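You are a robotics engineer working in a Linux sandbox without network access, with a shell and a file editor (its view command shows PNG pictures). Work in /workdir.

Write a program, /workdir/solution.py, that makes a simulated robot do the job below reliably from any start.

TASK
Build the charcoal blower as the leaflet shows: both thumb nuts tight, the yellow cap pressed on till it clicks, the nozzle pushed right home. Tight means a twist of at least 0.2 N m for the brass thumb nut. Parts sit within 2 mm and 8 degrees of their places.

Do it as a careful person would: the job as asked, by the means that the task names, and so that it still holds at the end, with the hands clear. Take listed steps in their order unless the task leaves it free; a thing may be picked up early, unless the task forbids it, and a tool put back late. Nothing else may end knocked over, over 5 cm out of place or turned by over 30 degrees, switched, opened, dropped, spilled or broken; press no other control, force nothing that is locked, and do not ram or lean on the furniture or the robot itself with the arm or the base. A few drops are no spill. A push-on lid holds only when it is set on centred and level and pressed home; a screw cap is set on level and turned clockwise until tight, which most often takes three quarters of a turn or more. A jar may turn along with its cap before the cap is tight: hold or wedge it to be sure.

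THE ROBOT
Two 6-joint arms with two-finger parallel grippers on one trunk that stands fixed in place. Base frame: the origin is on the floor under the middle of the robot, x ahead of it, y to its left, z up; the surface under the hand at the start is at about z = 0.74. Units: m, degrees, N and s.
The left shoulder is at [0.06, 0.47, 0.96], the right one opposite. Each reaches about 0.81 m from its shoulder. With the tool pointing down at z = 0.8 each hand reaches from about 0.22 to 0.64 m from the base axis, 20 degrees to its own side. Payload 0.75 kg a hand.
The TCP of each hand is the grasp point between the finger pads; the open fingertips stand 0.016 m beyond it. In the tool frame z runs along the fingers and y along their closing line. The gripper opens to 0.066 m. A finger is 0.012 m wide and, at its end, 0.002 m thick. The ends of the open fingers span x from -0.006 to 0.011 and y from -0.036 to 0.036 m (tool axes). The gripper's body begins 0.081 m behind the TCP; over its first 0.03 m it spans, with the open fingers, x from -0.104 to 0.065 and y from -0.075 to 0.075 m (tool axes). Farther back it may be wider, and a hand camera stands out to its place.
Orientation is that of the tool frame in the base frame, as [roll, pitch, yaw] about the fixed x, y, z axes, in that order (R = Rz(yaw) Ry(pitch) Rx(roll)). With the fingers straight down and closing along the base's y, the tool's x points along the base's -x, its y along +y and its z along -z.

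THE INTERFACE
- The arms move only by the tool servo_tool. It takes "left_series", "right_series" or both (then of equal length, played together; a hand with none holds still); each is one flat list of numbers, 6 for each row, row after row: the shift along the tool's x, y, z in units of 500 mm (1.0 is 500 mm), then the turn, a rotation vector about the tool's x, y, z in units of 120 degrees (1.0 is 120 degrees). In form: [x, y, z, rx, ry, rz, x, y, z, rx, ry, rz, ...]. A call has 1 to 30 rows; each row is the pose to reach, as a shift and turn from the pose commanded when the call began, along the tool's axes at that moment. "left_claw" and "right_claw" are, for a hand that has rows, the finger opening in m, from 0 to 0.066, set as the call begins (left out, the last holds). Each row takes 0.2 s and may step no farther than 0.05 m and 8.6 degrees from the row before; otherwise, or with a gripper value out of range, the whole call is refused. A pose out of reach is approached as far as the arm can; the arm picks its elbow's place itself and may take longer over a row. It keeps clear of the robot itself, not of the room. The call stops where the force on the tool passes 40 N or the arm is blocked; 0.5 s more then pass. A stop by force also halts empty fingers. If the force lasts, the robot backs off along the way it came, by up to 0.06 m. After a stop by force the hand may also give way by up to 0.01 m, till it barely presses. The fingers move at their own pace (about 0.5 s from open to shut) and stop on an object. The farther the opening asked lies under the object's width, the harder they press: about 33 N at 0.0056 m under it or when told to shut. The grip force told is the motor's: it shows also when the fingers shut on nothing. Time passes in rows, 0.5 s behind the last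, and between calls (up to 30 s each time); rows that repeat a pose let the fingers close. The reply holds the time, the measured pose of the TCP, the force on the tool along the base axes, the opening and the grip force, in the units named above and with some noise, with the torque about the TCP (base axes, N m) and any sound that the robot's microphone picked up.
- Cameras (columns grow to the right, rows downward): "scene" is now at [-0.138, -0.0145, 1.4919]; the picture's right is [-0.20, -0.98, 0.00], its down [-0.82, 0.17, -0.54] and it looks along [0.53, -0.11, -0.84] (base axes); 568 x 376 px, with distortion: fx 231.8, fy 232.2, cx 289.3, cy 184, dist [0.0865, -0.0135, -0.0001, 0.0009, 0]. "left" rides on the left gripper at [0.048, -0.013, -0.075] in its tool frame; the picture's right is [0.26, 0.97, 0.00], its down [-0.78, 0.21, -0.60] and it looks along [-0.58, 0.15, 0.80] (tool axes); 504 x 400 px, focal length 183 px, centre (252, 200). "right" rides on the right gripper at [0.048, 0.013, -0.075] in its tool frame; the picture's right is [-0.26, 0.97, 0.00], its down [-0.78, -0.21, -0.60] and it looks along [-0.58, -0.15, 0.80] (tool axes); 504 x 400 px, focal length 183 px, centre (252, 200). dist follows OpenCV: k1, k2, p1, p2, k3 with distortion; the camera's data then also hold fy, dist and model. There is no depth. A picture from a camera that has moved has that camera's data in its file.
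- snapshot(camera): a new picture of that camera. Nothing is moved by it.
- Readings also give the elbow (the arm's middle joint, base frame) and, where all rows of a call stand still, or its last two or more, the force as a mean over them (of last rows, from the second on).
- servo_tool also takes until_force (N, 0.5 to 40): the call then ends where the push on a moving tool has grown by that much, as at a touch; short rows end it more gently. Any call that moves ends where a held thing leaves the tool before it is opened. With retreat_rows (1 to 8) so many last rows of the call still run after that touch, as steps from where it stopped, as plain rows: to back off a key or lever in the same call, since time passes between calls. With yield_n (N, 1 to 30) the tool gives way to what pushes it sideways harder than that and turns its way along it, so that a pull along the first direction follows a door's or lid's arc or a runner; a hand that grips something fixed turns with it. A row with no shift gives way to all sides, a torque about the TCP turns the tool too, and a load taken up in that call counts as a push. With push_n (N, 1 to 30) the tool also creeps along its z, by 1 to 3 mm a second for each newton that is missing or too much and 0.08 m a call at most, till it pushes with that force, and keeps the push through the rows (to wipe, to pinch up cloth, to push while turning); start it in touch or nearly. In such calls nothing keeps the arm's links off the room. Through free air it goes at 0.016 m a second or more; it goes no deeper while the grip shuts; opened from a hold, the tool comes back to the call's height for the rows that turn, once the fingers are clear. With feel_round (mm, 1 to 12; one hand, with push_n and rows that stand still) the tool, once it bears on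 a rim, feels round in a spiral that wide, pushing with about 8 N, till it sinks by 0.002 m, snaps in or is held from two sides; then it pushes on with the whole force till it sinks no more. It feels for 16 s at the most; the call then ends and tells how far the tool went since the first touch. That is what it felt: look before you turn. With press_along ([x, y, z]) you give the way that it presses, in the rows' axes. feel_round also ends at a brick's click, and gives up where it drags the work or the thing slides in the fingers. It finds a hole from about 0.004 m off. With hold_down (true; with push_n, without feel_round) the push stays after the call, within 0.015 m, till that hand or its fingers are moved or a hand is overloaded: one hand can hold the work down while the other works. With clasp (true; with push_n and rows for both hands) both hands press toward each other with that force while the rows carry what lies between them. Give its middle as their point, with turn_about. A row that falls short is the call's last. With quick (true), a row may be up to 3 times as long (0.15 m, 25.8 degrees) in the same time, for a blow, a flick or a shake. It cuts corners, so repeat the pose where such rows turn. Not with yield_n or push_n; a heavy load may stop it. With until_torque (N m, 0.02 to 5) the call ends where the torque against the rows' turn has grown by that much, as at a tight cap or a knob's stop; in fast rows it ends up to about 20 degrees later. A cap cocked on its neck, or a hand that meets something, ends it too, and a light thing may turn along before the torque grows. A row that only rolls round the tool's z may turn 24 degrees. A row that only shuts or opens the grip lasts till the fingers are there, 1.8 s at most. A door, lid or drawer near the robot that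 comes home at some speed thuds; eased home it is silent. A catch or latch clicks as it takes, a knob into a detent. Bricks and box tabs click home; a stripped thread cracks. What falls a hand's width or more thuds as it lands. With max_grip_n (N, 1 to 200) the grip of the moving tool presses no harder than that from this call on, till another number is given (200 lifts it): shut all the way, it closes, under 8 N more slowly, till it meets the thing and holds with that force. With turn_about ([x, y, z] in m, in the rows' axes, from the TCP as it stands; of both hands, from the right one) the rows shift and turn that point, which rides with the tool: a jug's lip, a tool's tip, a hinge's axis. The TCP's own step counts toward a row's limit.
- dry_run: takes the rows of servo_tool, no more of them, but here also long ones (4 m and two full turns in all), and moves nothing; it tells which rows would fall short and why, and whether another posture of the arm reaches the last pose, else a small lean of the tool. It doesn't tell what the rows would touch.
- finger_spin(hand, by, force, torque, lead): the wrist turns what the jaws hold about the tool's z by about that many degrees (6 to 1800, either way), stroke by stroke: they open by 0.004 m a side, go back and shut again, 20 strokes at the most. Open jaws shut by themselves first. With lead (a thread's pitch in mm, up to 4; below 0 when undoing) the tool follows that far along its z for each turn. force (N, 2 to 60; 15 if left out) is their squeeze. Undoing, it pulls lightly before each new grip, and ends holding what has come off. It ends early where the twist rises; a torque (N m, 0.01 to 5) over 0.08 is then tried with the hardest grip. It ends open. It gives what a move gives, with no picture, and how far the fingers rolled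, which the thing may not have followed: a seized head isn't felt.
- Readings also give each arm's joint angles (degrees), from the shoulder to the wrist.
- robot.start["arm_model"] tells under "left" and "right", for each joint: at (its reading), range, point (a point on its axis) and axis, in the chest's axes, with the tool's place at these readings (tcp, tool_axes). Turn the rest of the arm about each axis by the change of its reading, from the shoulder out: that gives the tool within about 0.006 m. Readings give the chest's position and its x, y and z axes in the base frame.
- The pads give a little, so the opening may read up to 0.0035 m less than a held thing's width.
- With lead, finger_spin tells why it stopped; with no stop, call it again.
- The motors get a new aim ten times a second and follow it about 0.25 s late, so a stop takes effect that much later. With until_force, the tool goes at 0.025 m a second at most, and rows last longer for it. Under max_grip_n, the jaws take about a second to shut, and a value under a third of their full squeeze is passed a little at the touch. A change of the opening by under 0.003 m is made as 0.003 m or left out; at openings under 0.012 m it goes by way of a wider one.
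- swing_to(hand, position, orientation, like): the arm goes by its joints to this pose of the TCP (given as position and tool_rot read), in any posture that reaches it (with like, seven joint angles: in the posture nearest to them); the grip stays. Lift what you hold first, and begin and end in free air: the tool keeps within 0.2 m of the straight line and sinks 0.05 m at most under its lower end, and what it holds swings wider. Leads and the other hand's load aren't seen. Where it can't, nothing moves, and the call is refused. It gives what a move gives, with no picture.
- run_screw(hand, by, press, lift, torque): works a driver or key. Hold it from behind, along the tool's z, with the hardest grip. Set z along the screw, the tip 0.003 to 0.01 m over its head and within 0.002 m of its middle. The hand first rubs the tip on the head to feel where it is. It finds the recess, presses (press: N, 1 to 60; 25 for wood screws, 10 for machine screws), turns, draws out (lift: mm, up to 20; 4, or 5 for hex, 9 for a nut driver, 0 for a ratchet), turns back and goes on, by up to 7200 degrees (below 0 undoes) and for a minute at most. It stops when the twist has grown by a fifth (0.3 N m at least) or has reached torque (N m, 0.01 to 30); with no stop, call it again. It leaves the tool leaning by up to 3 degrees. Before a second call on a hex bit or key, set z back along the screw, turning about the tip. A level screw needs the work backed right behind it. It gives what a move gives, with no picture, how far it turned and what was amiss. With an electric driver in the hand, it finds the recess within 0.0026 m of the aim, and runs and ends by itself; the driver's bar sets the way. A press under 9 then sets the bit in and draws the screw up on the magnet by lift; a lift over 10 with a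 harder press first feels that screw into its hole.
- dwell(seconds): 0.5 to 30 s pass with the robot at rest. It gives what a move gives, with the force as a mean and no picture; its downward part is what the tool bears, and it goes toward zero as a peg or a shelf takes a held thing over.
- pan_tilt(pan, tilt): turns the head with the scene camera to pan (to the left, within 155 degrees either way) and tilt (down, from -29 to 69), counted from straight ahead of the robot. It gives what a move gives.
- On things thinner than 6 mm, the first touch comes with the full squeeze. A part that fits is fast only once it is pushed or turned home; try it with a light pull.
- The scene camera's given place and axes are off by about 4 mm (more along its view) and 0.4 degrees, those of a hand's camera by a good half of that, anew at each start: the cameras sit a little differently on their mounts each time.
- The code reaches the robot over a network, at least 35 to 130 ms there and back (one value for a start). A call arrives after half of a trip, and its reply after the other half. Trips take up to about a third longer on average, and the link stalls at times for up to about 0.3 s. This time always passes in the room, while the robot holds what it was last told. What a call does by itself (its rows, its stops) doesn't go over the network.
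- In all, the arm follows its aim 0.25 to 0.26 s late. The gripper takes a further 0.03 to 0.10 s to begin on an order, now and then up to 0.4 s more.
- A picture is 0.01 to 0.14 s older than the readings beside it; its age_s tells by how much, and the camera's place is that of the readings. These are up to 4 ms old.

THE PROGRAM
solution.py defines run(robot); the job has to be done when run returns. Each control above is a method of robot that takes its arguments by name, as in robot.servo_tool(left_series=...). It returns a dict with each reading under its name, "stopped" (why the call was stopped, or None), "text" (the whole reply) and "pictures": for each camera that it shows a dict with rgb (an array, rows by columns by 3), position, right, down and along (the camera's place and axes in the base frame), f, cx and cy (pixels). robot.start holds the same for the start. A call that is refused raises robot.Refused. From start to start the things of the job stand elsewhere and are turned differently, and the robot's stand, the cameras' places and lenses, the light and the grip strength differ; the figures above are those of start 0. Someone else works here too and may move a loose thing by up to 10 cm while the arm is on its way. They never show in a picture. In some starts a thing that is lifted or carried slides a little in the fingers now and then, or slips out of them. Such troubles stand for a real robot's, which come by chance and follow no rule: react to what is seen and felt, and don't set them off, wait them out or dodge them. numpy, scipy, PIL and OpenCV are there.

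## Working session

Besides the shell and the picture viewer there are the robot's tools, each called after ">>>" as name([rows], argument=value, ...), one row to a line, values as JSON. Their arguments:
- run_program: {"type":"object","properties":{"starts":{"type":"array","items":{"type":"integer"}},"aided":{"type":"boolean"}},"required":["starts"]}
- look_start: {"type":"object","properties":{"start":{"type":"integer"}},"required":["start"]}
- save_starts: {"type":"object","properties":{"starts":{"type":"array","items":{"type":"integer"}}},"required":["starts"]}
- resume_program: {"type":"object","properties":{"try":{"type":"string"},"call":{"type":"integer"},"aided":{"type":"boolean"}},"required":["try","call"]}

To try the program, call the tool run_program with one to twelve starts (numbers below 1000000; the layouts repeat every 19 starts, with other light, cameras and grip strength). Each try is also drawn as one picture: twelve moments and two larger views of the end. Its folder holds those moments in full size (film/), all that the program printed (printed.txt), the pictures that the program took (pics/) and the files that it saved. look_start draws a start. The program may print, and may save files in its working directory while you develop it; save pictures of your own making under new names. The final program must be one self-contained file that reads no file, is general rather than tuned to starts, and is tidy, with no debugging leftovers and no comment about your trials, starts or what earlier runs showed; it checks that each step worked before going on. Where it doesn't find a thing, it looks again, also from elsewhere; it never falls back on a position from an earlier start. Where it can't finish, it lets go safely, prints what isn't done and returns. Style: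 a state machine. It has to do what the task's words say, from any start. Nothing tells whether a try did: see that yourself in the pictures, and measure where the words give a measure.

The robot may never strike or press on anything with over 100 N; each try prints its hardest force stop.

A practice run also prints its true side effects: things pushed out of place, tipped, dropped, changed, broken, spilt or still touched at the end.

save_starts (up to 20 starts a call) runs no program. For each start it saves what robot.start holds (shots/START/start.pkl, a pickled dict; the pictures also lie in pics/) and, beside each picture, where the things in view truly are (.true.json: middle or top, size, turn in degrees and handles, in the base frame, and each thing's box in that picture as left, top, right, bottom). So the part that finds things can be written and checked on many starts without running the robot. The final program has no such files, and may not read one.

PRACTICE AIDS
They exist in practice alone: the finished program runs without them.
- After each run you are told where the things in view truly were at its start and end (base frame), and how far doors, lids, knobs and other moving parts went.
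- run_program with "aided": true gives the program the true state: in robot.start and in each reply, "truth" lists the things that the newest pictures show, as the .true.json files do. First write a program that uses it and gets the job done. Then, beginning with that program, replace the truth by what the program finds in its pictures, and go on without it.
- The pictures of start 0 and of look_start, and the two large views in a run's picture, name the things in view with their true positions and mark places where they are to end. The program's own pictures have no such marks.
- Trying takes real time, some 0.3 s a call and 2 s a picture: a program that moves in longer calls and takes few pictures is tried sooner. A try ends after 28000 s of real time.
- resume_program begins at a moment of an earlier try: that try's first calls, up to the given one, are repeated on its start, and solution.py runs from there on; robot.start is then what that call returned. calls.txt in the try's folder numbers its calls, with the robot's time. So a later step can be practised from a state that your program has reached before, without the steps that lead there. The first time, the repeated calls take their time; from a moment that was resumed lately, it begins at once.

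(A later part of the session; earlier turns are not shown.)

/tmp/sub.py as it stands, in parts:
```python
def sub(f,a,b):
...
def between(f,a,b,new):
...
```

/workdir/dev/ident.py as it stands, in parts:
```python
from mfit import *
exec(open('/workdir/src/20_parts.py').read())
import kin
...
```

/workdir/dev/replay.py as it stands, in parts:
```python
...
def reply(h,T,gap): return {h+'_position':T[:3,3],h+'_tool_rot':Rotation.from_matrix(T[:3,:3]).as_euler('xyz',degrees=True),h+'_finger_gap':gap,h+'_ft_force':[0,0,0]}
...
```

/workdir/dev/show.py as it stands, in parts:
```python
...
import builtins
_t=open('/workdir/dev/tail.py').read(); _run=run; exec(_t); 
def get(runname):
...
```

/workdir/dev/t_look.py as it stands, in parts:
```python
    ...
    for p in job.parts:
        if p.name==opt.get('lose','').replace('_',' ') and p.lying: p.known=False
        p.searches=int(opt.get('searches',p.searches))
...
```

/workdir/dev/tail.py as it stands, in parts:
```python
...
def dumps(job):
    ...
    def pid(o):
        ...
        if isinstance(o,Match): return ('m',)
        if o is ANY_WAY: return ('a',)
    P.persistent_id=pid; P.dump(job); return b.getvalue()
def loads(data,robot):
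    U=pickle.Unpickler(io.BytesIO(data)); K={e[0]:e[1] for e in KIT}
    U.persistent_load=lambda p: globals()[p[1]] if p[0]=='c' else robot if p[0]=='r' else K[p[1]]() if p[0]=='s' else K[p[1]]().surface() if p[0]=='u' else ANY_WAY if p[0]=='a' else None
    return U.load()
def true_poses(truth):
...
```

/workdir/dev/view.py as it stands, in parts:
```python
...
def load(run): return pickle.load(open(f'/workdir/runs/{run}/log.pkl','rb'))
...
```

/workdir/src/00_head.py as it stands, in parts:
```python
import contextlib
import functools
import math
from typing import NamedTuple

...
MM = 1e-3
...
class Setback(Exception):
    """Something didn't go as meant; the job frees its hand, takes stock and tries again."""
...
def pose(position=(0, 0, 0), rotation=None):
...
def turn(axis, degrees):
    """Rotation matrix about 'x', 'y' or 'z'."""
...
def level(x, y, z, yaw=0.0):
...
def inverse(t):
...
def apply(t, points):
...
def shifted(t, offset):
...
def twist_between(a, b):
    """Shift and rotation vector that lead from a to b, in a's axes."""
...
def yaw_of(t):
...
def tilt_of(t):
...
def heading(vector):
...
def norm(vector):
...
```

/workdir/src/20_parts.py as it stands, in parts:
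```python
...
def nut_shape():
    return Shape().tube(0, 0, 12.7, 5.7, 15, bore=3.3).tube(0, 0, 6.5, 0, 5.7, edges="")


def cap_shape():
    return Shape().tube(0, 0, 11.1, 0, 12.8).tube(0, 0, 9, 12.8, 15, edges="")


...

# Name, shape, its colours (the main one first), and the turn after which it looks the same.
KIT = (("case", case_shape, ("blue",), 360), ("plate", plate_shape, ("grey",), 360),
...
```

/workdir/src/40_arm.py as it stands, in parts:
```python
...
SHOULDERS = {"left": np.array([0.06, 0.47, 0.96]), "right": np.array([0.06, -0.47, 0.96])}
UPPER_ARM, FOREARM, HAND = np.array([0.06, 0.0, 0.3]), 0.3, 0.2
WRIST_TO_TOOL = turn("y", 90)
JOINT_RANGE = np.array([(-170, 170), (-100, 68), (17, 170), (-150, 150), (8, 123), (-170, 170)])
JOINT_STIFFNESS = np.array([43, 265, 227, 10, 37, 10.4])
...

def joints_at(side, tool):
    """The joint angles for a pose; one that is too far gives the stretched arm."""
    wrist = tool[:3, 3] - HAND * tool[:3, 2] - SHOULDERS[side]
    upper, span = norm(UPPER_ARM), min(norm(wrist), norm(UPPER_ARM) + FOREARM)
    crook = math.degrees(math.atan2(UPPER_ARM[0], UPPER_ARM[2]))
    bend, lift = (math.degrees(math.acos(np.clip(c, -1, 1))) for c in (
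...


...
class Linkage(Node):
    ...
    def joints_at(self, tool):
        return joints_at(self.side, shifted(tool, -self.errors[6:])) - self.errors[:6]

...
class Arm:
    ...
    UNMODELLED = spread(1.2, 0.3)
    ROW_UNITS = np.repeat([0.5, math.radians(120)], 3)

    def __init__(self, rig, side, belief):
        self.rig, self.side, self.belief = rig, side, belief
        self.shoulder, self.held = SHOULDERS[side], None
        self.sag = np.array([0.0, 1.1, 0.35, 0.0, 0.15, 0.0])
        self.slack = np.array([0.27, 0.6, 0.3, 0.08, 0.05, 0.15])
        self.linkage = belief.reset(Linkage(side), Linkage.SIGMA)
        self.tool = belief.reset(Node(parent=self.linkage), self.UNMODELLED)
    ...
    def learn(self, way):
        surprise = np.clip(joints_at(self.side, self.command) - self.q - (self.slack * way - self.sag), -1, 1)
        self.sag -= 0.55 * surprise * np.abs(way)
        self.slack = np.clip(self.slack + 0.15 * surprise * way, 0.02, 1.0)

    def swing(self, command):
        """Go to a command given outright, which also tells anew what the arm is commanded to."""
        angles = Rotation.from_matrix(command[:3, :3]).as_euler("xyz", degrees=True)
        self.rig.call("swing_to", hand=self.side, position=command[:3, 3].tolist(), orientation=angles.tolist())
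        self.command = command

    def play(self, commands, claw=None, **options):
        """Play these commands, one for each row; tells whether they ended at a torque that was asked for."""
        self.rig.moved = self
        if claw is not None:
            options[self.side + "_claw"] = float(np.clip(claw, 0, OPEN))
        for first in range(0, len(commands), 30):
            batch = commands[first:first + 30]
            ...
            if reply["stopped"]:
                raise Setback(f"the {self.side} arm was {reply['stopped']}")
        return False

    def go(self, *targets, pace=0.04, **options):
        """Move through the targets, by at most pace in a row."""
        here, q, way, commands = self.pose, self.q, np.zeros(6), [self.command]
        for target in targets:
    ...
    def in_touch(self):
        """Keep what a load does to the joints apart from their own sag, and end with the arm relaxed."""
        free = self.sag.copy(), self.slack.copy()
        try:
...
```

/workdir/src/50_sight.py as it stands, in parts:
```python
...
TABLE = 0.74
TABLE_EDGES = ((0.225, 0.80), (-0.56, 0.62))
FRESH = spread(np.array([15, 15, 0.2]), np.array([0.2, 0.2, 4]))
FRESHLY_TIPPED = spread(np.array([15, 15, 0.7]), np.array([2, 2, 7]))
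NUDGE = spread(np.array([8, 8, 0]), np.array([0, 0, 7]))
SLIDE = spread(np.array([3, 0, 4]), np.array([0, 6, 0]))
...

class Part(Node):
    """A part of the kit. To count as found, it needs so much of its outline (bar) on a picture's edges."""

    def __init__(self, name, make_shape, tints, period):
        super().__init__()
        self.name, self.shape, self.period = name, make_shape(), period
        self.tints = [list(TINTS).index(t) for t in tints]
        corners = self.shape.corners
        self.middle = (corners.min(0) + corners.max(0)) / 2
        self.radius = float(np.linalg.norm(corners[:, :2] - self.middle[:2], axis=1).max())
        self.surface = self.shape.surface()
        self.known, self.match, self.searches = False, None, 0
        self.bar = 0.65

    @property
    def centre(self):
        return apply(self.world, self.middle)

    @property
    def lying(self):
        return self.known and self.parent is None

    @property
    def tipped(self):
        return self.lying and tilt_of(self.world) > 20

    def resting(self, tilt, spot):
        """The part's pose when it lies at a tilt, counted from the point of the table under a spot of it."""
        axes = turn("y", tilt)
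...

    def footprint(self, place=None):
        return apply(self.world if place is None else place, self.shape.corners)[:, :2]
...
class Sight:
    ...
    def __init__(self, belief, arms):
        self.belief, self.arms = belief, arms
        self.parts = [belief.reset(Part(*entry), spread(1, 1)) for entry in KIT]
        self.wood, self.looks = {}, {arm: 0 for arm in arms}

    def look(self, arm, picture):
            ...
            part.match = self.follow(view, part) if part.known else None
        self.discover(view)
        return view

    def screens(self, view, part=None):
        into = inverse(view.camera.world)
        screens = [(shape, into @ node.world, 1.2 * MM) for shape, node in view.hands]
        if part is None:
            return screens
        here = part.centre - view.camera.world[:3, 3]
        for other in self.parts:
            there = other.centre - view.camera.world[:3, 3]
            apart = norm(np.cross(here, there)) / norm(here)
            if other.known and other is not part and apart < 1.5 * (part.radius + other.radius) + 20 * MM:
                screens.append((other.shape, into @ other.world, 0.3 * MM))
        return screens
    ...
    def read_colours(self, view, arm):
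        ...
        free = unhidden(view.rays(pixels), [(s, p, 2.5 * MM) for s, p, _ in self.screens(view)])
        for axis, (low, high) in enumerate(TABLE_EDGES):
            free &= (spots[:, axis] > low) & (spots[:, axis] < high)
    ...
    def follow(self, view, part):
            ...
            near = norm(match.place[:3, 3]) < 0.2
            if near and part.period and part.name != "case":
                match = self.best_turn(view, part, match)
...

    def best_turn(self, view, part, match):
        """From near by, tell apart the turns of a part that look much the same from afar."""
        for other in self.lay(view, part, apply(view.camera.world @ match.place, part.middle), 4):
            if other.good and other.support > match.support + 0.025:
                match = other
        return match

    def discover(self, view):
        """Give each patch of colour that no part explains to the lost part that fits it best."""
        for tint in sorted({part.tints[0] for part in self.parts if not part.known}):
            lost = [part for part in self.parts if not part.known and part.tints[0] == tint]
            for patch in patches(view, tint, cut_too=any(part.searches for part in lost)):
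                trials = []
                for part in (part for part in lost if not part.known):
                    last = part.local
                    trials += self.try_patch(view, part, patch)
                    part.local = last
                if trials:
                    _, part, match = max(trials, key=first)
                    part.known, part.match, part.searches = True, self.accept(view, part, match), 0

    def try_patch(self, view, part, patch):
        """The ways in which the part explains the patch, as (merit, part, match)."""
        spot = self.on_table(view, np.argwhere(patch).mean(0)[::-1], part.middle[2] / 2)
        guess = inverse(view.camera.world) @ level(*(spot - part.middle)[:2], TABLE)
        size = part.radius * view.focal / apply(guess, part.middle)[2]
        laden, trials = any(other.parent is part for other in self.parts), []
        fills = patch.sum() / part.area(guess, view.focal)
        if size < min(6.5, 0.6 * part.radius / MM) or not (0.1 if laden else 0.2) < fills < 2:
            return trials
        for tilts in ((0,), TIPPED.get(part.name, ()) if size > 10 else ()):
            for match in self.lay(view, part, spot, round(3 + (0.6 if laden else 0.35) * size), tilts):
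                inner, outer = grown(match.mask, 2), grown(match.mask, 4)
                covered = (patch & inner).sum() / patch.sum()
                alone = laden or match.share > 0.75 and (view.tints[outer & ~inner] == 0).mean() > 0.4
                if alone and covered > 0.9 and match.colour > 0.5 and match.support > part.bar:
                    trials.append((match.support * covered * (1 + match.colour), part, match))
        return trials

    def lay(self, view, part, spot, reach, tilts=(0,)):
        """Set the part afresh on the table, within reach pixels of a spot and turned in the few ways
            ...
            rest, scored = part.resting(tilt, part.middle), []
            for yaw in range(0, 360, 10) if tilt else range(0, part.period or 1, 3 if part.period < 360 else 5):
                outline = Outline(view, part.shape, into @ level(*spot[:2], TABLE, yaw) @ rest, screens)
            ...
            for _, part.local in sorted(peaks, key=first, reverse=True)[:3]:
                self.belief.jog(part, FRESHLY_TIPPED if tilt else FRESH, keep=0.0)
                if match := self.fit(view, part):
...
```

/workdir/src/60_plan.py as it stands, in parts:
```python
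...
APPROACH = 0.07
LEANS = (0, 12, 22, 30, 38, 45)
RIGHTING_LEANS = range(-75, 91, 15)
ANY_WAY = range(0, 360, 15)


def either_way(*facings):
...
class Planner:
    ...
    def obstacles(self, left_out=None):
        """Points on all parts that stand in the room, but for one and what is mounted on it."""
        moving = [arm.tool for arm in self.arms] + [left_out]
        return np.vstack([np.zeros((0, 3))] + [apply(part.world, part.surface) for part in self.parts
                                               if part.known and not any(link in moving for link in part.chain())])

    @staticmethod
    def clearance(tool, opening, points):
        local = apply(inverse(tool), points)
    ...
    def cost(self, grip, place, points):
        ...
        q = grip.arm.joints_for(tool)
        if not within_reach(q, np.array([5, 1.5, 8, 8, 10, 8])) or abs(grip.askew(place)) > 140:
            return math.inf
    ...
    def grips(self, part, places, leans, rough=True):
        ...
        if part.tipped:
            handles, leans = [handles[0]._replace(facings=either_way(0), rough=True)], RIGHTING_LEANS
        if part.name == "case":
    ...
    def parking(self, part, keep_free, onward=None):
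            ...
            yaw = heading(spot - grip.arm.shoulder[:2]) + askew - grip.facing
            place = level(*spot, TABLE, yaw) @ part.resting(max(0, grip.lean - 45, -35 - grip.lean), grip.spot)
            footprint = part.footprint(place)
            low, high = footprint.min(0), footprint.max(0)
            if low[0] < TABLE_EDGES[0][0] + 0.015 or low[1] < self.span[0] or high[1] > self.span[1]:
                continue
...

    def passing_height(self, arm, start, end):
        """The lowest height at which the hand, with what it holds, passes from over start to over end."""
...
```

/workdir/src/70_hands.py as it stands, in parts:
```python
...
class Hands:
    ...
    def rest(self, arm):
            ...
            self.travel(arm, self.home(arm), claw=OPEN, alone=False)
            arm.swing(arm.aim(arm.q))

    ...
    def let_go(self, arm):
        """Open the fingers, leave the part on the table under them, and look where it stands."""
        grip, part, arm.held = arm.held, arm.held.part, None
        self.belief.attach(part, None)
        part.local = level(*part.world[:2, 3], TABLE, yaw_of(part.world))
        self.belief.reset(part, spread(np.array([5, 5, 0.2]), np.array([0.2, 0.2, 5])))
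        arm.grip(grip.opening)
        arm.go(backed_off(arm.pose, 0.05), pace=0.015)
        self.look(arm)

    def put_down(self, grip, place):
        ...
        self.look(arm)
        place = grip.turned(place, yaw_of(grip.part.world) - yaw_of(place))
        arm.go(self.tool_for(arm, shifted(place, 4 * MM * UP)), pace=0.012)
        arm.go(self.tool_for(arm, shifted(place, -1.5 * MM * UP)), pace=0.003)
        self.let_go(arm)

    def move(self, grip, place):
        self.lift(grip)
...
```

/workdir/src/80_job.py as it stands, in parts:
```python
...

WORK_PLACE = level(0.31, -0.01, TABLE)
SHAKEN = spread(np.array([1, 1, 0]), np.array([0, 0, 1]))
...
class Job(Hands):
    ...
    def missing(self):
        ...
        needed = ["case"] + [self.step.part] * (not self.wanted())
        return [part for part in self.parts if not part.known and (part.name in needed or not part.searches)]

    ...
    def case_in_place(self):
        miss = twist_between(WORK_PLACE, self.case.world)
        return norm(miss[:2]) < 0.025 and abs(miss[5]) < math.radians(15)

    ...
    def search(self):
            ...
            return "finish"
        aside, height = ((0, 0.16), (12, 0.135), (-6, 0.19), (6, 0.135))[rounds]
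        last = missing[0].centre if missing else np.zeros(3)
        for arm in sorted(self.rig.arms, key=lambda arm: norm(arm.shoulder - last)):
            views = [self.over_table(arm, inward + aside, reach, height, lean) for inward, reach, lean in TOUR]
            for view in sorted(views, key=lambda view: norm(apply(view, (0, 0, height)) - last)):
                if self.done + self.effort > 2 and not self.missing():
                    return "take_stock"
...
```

```bash
cd /workdir; cp -r src dev/old/src_ctx5; PYTHONPATH=/tmp python3 - <<'E'
from sub import *
# ---- arm
f='src/40_arm.py'
sub(f,'(-100, 68), (17, 170)','(-100, 70), (23, 170)')
sub(f,'''def joints_at(side, tool):
    """The joint angles for a pose; one that is too far gives the stretched arm."""
    wrist = tool[:3, 3] - HAND * tool[:3, 2] - SHOULDERS[side]
    upper, span = norm(UPPER_ARM), min(norm(wrist), norm(UPPER_ARM) + FOREARM)
''','''def joints_at(side, tool, longest=norm(UPPER_ARM) + FOREARM):
    """The joint angles for a pose; one that is too far gives the arm stretched to its longest."""
    wrist = tool[:3, 3] - HAND * tool[:3, 2] - SHOULDERS[side]
    upper, span = norm(UPPER_ARM), min(norm(wrist), longest)
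''')
sub(f,'''UPPER_ARM, FOREARM, HAND = np.array([0.06, 0.0, 0.3]), 0.3, 0.2
''','''UPPER_ARM, FOREARM, HAND = np.array([0.06, 0.0, 0.3]), 0.3, 0.2
SAFE_STRETCH = 0.6035
''')
sub(f,'shifted(tool, -self.errors[6:])) - self.errors[:6]','shifted(tool, -self.errors[6:]), SAFE_STRETCH) - self.errors[:6]')
sub(f,'''    ROW_UNITS = np.repeat([0.5, math.radians(120)], 3)
''','''    ROW_UNITS = np.repeat([0.5, math.radians(120)], 3)
    USUAL_SAG = np.array([0.0, 1.1, 0.35, 0.0, 0.15, 0.0])
''')
sub(f,'''        self.sag = np.array([0.0, 1.1, 0.35, 0.0, 0.15, 0.0])
        self.slack = np.array([0.27, 0.6, 0.3, 0.08, 0.05, 0.15])
''','''        self.sag, self.slack = self.USUAL_SAG, np.array([0.27, 0.6, 0.3, 0.08, 0.05, 0.15])
''')
sub(f,'''        self.sag -= 0.55 * surprise * np.abs(way)
''','''        self.sag = np.clip(self.sag - 0.55 * surprise * np.abs(way), self.USUAL_SAG - 1.3, self.USUAL_SAG + 1.3)
''')
sub(f,'free = self.sag.copy(), self.slack.copy()','free = self.sag, self.slack')
sub(f,'''                raise Setback(f"the {self.side} arm was {reply['stopped']}")
''','''                raise Setback(f"the {self.side} arm was {reply['stopped']}")
            if "out of reach" in reply["text"]:
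                self.anchor()
                if norm(twist_between(self.command, commands[-1])[:3]) > 0.02:
                    raise Setback(f"the {self.side} arm can't get there")
''')
between(f,'    def swing(self','    def play','''    def swing(self, command):
        angles = Rotation.from_matrix(command[:3, :3]).as_euler("xyz", degrees=True)
        self.rig.call("swing_to", hand=self.side, position=command[:3, 3].tolist(), orientation=angles.tolist())
        self.command = command

    def anchor(self):
        """Rows count from the last command. Give it outright, for the place where the arm is."""
        self.command = self.aim(self.q)
        with contextlib.suppress(Setback):
            self.swing(self.command)

''')
sub('src/70_hands.py','arm.swing(arm.aim(arm.q))','arm.anchor()')
sub('src/80_job.py','arm.swing(arm.aim(arm.q))','arm.anchor()')
# ---- parts
f='src/20_parts.py'
sub(f,'.tube(0, 0, 6.5, 0, 5.7, edges="")','.tube(0, 0, 6.5, 0, 5.7, edges="foot").ring(0, 0, 0, 3.4)')
sub(f,'.tube(0, 0, 9, 12.8, 15, edges="")','.tube(0, 0, 9, 12.8, 15, edges="").ring(0, 0, 0, 4.0)')
between(f,"# Name, shape, its colours",None,'''
class Kind(NamedTuple):
    """A kind of part: its colours (the main one first), the turn after which it looks the same, the share of its
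    outline that has to lie on a picture's edges, and the tilts at which it can come to lie after a fall."""
    name: str
    make_shape: object
    tints: tuple
    period: int
    bar: float = 0.65
    tipped: tuple = ()


NUT = Kind("nut", nut_shape, ("yellow", "bronze"), 0, tipped=(42, 90, 180))
KIT = (Kind("case", case_shape, ("blue",), 360, 0.6),
       Kind("plate", plate_shape, ("grey",), 360),
       Kind("fan", fan_shape, ("grey", "yellow"), 36),
       Kind("nozzle", nozzle_shape, ("grey",), 360),
       Kind("crank", crank_shape, ("grey", "bronze", "red"), 360),
       Kind("red gear", red_shape, ("red",), 90, 0.5),
       Kind("cream gear", cream_shape, ("grey",), 180, 0.6),
       NUT, NUT,
       Kind("cap", cap_shape, ("yellow",), 0, tipped=(90, 180)),
       Kind("bush", bush_shape, ("bronze", "red"), 0, tipped=(90,)))
''')
# ---- sight
f='src/50_sight.py'
sub(f,'''TABLE_EDGES = ((0.225, 0.80), (-0.56, 0.62))
''','''TABLE_DEPTH = (0.175, 0.80)
KIT_WIDTH = np.array([-0.53, 0.485])
''')
sub(f,'''NUDGE = spread''','''FALLEN = spread(np.array([15, 15, 13]), np.array([12, 12, 18]))
NUDGE = spread''')
between(f,'class Part(Node)','    @property\n    def centre','''class Part(Node):
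    """A part of the kit. One that has fallen or gone missing is astray: it may lie in any way."""

    def __init__(self, kind):
        super().__init__()
        self.kind, self.name, self.period, self.bar = kind, kind.name, kind.period, kind.bar
        self.shape, self.tints = kind.make_shape(), [list(TINTS).index(t) for t in kind.tints]
        corners = self.shape.corners
        self.middle = (corners.min(0) + corners.max(0)) / 2
        self.radius = float(np.linalg.norm(corners[:, :2] - self.middle[:2], axis=1).max())
        self.surface = self.shape.surface()
        self.known, self.astray, self.match, self.searches = False, False, None, 0

''')
between(f,'    def resting(self','    def footprint','''    @property
    def tilts(self):
        return (0,) + self.kind.tipped * self.astray

    def resting(self, tilt, spot, facing=0.0):
        """The part's pose when it lies tilted toward one side, counted from the table under a spot of it."""
        axes = turn("z", facing) @ turn("y", tilt) @ turn("z", -facing)
        return pose((*-(axes @ spot)[:2], -(self.shape.corners @ axes[2]).min()), axes)

    def lose(self, easing=0.03):
        """Seek the part anew, and ask a little less of its match."""
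        self.known, self.astray, self.bar = False, True, max(self.bar - easing, self.kind.bar - 0.15)

''')
sub(f,'''        self.parts = [belief.reset(Part(*entry), spread(1, 1)) for entry in KIT]
        self.wood, self.looks = {}, {arm: 0 for arm in arms}
''','''        self.parts = [belief.reset(Part(kind), spread(1, 1)) for kind in KIT]
        self.wood, self.looks, self.width = {}, {arm: 0 for arm in arms}, None
''')
sub(f,'''        self.discover(view)
        return view
''','''        self.discover(view)
        for part in self.parts:
            if part.astray and not part.known:
                self.rummage(view, part)
        self.mark_out()
        return view

    def mark_out(self):
        """The kit is laid out round the case. What lies farther off belongs to other work."""
        if self.width is None and self.parts[0].known:
            self.width = self.parts[0].world[1, 3] + KIT_WIDTH
            for part in self.parts:
                part.known = part.known and self.width[0] < part.centre[1] < self.width[1]
''')
sub(f,'enumerate(TABLE_EDGES)','enumerate((TABLE_DEPTH, KIT_WIDTH if self.width is None else self.width))')
sub(f,'if near and part.period and part.name != "case":','if near and (part.period or part.astray) and part.name != "case":')
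between(f,'    def best_turn','    def lay(','''    def best_turn(self, view, part, match):
        """From near by, tell apart the ways of lying that look much the same from afar."""
        for other in self.lay(view, part, apply(view.camera.world @ match.place, part.middle), 4, part.tilts):
            if other.good and other.support > match.support + 0.025:
                match = other
        return match

    def discover(self, view):
        """Give each patch of colour that no part explains to the lost part that fits it best.
        Where that isn't well enough, the patch is only noted as a place to look at."""
        for tint in sorted({part.tints[0] for part in self.parts if not part.known}):
            lost = [part for part in self.parts if not part.known and part.tints[0] == tint]
            for patch in patches(view, tint, cut_too=any(part.searches for part in lost)):
                trials = []
                for part in (part for part in lost if not part.known):
                    last = part.local
                    trials += self.try_patch(view, part, patch)
                    part.local = last
                if trials:
                    (sure, _), part, match = max(trials, key=first)
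                    if sure:
                        self.welcome(view, part, match)
                    elif match.support > part.bar - 0.2:
                        part.hint = view.camera.world @ match.place

    def welcome(self, view, part, match):
        part.known, part.match, part.searches, part.hint = True, self.accept(view, part, match), 0, None

    def try_patch(self, view, part, patch):
        """The ways in which the part explains the patch, as ((sure, merit), part, match)."""
        spot = self.on_table(view, np.argwhere(patch).mean(0)[::-1], part.middle[2] / 2)
        guess = inverse(view.camera.world) @ level(*(spot - part.middle)[:2], TABLE)
        size = part.radius * view.focal / apply(guess, part.middle)[2]
        laden, trials = any(other.parent is part for other in self.parts), []
        fills = patch.sum() / part.area(guess, view.focal)
        if size < min(6.5, 0.6 * part.radius / MM) or not (0.1 if laden else 0.2) < fills < 2:
            return trials
        reach = round(3 + (0.6 if laden else 0.35) * size)
        for match in self.lay(view, part, spot, reach, part.tilts if size > 10 else (0,)):
            inner, outer = grown(match.mask, 2), grown(match.mask, 4)
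            covered = (patch & inner).sum() / patch.sum()
            alone = laden or match.share > 0.75 and (view.tints[outer & ~inner] == 0).mean() > 0.4
            if alone and covered > 0.9 and match.colour > 0.5:
                trials.append(((match.support > part.bar, match.support * covered * (1 + match.colour)), part, match))
        return trials

    def rummage(self, view, part):
        """Seek a part round its last place, where it may lean on the case or lie on top of it."""
        last, centre, case = part.local, part.centre, self.parts[0]
        seen = apply(inverse(view.camera.world), (*centre[:2], TABLE + 0.03))
        if norm(seen) > 0.3 or (np.abs(view.project(seen) - view.centre) > view.centre - 30).any():
            return
        matches = []
        for x, y, z in itertools.product((-0.04, 0, 0.04), (-0.04, 0, 0.04), (0.012, 0.04, 0.068)):
            part.local = level(centre[0] + x, centre[1] + y, TABLE + z, yaw_of(last)) @ part.resting(0, part.middle)
            if case.known and gap_between(case.footprint(), part.footprint()) < 0.02:
                self.belief.jog(part, FALLEN, keep=0.0)
                matches += filter(None, [self.fit(view, part)])
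        for match in sorted(matches, key=lambda match: -match.support * match.colour)[:4]:
            part.local = view.camera.world @ match.place
            self.belief.jog(part, FALLEN / 3, keep=0.0)
            matches += filter(None, [self.fit(view, part)])
        part.local = last
        for match in sorted(matches, key=lambda match: -match.support):
            if match.support > part.bar and self.may_lie(view, part, match):
                return self.welcome(view, part, match)

    def may_lie(self, view, part, match):
        """Whether the match shows enough of the part's colour, above the table and apart from all others."""
        place = view.camera.world @ match.place
        apart = min(norm(apply(place, part.middle) - other.centre) for other in self.parts if other.known)
        lowest = apply(place, part.shape.corners)[:, 2].min()
        return match.share > 0.6 and match.colour > 0.6 and apart > 0.012 and lowest > TABLE - 5 * MM

''')
sub(f,'for yaw in range(0, 360, 10) if tilt else range','for yaw in range(0, 360, 10) if tilt % 180 else range')
sub(f,'FRESHLY_TIPPED if tilt else FRESH','FRESHLY_TIPPED if tilt % 180 else FRESH')
sub(f,'self.known, self.astray, self.match, self.searches = False, False, None, 0','self.known, self.astray, self.match, self.hint, self.searches = False, False, None, None, 0')
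sub(f,'def lay(self, view, part, spot, reach, tilts=(0,)):','def lay(self, view, part, spot, reach, tilts):')
sub('src/00_head.py','import functools\n','import functools\nimport itertools\n')
# ---- planner
f='src/60_plan.py'
sub(f,'LEANS = (0, 12, 22, 30, 38, 45)\nRIGHTING_LEANS = range(-75, 91, 15)','LEANS = (0, 12, 22, 30, 38, 45, 52)\nRIGHTING_LEANS = range(-150, 151, 15)')
sub(f,'ANY_WAY = range(0, 360, 15)\n','ANY_WAY = range(0, 360, 15)\nROBOT_FRONT = [(0.155, y, z) for y in np.arange(-0.6, 0.6, 0.02) for z in (0.80, 0.825, 0.85, 0.872)]\n')
sub(f,'''        """Points on all parts that stand in the room, but for one and what is mounted on it."""
        moving = [arm.tool for arm in self.arms] + [left_out]
        return np.vstack([np.zeros((0, 3))] + [apply(part.world, part.surface) for part in self.parts
                                               if part.known and not any(link in moving for link in part.chain())])''','''        """Points on the robot and on all parts that stand in the room, but for one and what is mounted on it."""
        moving = [arm.tool for arm in self.arms] + [left_out]
        return np.vstack([ROBOT_FRONT] + [apply(part.world, part.surface) for part in self.parts
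                                          if part.known and not any(link in moving for link in part.chain())])''')
sub(f,'np.array([5, 1.5, 8, 8, 10, 8])','np.array([5, 0.7, 2, 8, 10, 8])')
sub(f,'''            handles, leans = [handles[0]._replace(facings=either_way(0), rough=True)], RIGHTING_LEANS''','''            handles, leans = [h._replace(facings=list(h.facings), rough=True) for h in handles], RIGHTING_LEANS''')
sub(f,'''            place = level(*spot, TABLE, yaw) @ part.resting(max(0, grip.lean - 45, -35 - grip.lean), grip.spot)''','''            tilt = grip.lean - np.clip(grip.lean, -35, max(LEANS))
            place = level(*spot, TABLE, yaw) @ part.resting(tilt, grip.spot, grip.facing)''')
sub(f,'low[0] < TABLE_EDGES[0][0] + 0.015','low[0] < 0.24')
sub(f,'''    def passing_height''','''    def viewpoint(self, spot, distance, aside):
        """An arm, and a free pose from which its hand points at a spot from about this distance; or None."""
        points, arms = self.obstacles(), sorted(self.arms, key=lambda arm: norm(arm.shoulder - spot))
        for more, arm, lean in itertools.product((0, 0.03, 0.07), arms, LEANS):
            tool = backed_off(pose(spot, pointing_down(heading(spot - arm.shoulder) + aside, lean)), distance + more)
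            if within_reach(arm.joints_for(tool), 8) and self.clearance(tool, OPEN, points) > 0.025:
                return arm, tool
        return None

    def passing_height''')
# ---- hands
f='src/70_hands.py'
sub(f,'''        place = grip.turned(place, yaw_of(grip.part.world) - yaw_of(place))
''','''        if tilt_of(place) < 1:
            place = grip.turned(place, yaw_of(grip.part.world) - yaw_of(place))
''')
sub(f,'''        self.belief.reset(part, spread(np.array([5, 5, 0.2]), np.array([0.2, 0.2, 5])))
''','''        self.belief.reset(part, spread(np.array([5, 5, 0.2]), np.array([0.2, 0.2, 5])))
        if dropped:
            part.lose(easing=0)
''')
sub(f,'''        grip, part, arm.held = arm.held, arm.held.part, None
''','''        grip, part, arm.held = arm.held, arm.held.part, None
        dropped = arm.gap < grip.least or tilt_of(part.world) > 20
''')
sub(f,'''    @staticmethod
    def over_table''','''    def look_at(self, part, place, aside):
        """Look from near by at a place where the part may be."""
        spot = (*apply(place, part.middle)[:2], TABLE + part.middle[2])
        if view := self.planner.viewpoint(np.array(spot), 0.1 + part.middle[2], aside):
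            self.travel(*view, claw=OPEN)
            self.look(view[0])

    @staticmethod
    def over_table''')
# ---- job
f='src/80_job.py'
sub(f,'WORK_PLACE = level(0.31, -0.01, TABLE)','WORK_PLACE = level(0.31, -0.01, TABLE, 6)')
sub(f,'(part.name in needed or not part.searches)','(part.name in needed or part.searches < 2)')
sub(f,'''        miss = twist_between(WORK_PLACE, self.case.world)
        return norm(miss[:2]) < 0.025 and abs(miss[5]) < math.radians(15)''','''        miss, leeway = twist_between(WORK_PLACE, self.case.world), 1.7 if self.done else 1.0
        return norm(miss[:2]) < 0.025 * leeway and abs(miss[5]) < math.radians(14) * leeway''')
sub(f,'''        aside, height = ((0, 0.16), (12, 0.135), (-6, 0.19), (6, 0.135))[rounds]
''','''        aside, height = ((0, 0.16), (12, 0.135), (-6, 0.19), (6, 0.135))[rounds]
        for part in missing:
            for place in (part.world, part.hint):
                if not part.known and place is not None and place[2, 3] > TABLE / 2:
                    self.look_at(part, place, 5 * aside)
''')
sub(f,'''            self.let_go(arm)
            grip.part.known = bool(grip.part.match)
''','''            self.let_go(arm)
''')
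sub('dev/tail.py','K={e[0]:e[1] for e in KIT}','K={e[0]:e[1] for e in KIT}')
sub('dev/tail.py','''        if o is ANY_WAY: return ('a',)
''','''        if o is ANY_WAY: return ('a',)
        if isinstance(o,Kind): return ('k',o.name)
''')
sub('dev/tail.py',"else ANY_WAY if p[0]=='a' else None\n    return U.load()","""else ANY_WAY if p[0]=='a' else [k for k in KIT if k.name==p[1]][0] if p[0]=='k' else None
    job=U.load(); job.idle_twist=getattr(job,'idle_twist',0.1)
    if not hasattr(job.sight,'width'): job.sight.width=None
    for p,k in zip(job.parts,KIT):
        if not hasattr(p,'kind'): p.kind,p.astray,p.hint,p.bar=k,p.bar<0.65,None,k.bar
    return job""")
sub('dev/t_look.py',"and p.lying: p.known=False","and p.parent is None and (p.known or not any(not q.known for q in job.named(p.name))) or not p.known and 'astray' in opt: p.known=False\n        p.astray|='astray' in opt and (not p.known or p.name==opt['astray'])")
E
cd dev; python3 t_look.py 040_135 58 59 60 62 astray=1;  python3 t_look.py 037_124 104 105 106 108 109 111 112 astray=nut; python3 t_look.py 040_129 1 2 3
```

```text
58 1.0s
59 8.0s +plate:-10,-10,27,0d,t22 s0.78 tilt22
60 1.4s
62 7.5s +plate:-10,-10,27,-0d,t22 s0.85 tilt22
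104 1.0s +nut:7,4,-0,t180 s0.79 tilt0
105 1.9s +nut:12,4,15,t180 s0.79 tilt180
106 1.5s +nut:12,4,15,t180 s0.76 tilt180
108 1.1s
109 0.9s +nut:12,5,15,t180 s0.80 tilt180
111 1.3s
112 0.9s
1 5.0s +nozzl:-11,-3,-0,-1d s0.69 tilt0 +cream:-7,1,0,-31d s0.71 tilt0 +nut:-1,1,-0 s0.77 tilt0
2 3.0s +case:4,2,0,0d s0.63 tilt0 +crank:7,-2,-0,1d s0.76 tilt0
3 3.3s +red g:-0,-1,-0,0d s0.62 tilt0 +bush:1,-2,-0 s0.82 tilt0
```

```bash
cd /workdir; ls; ls src dev; wc -l src/*; nproc
```

```text
dev
pics
runs
shots
solution.py
src
start0
viz
dev:
arm0.py
ba.py
backlash.py
brief.py
cal_011_start0.pkl
cal_011_start6.pkl
calib.py
calls.py
cams_cap.pkl
cams_cream.pkl
cams_nozzle.pkl
cams_nut.pkl
cams_plate.pkl
case_ba.pkl
colours.py
fing.py
fing2.py
ident.py
kin.py
layouts.py
lib.py
m_case.py
m_parts.py
mfit.py
mk.py
moves.py
multi.py
nuts.py
offs.py
old
part.sh
rect.py
replay.py
show.py
slips.py
t_close.py
t_disc.py
t_look.py
t_plan.py
tail.py
texts.py
tmp.py
try.py
view.py
why.py

src:
00_head.py
10_shape.py
20_parts.py
25_belief.py
30_fit.py
40_arm.py
50_sight.py
60_plan.py
70_hands.py
80_job.py
  104 src/00_head.py
  139 src/10_shape.py
  132 src/20_parts.py
   85 src/25_belief.py
  177 src/30_fit.py
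  266 src/40_arm.py
  314 src/50_sight.py
  207 src/60_plan.py
  129 src/70_hands.py
  429 src/80_job.py
 1982 total
2
```

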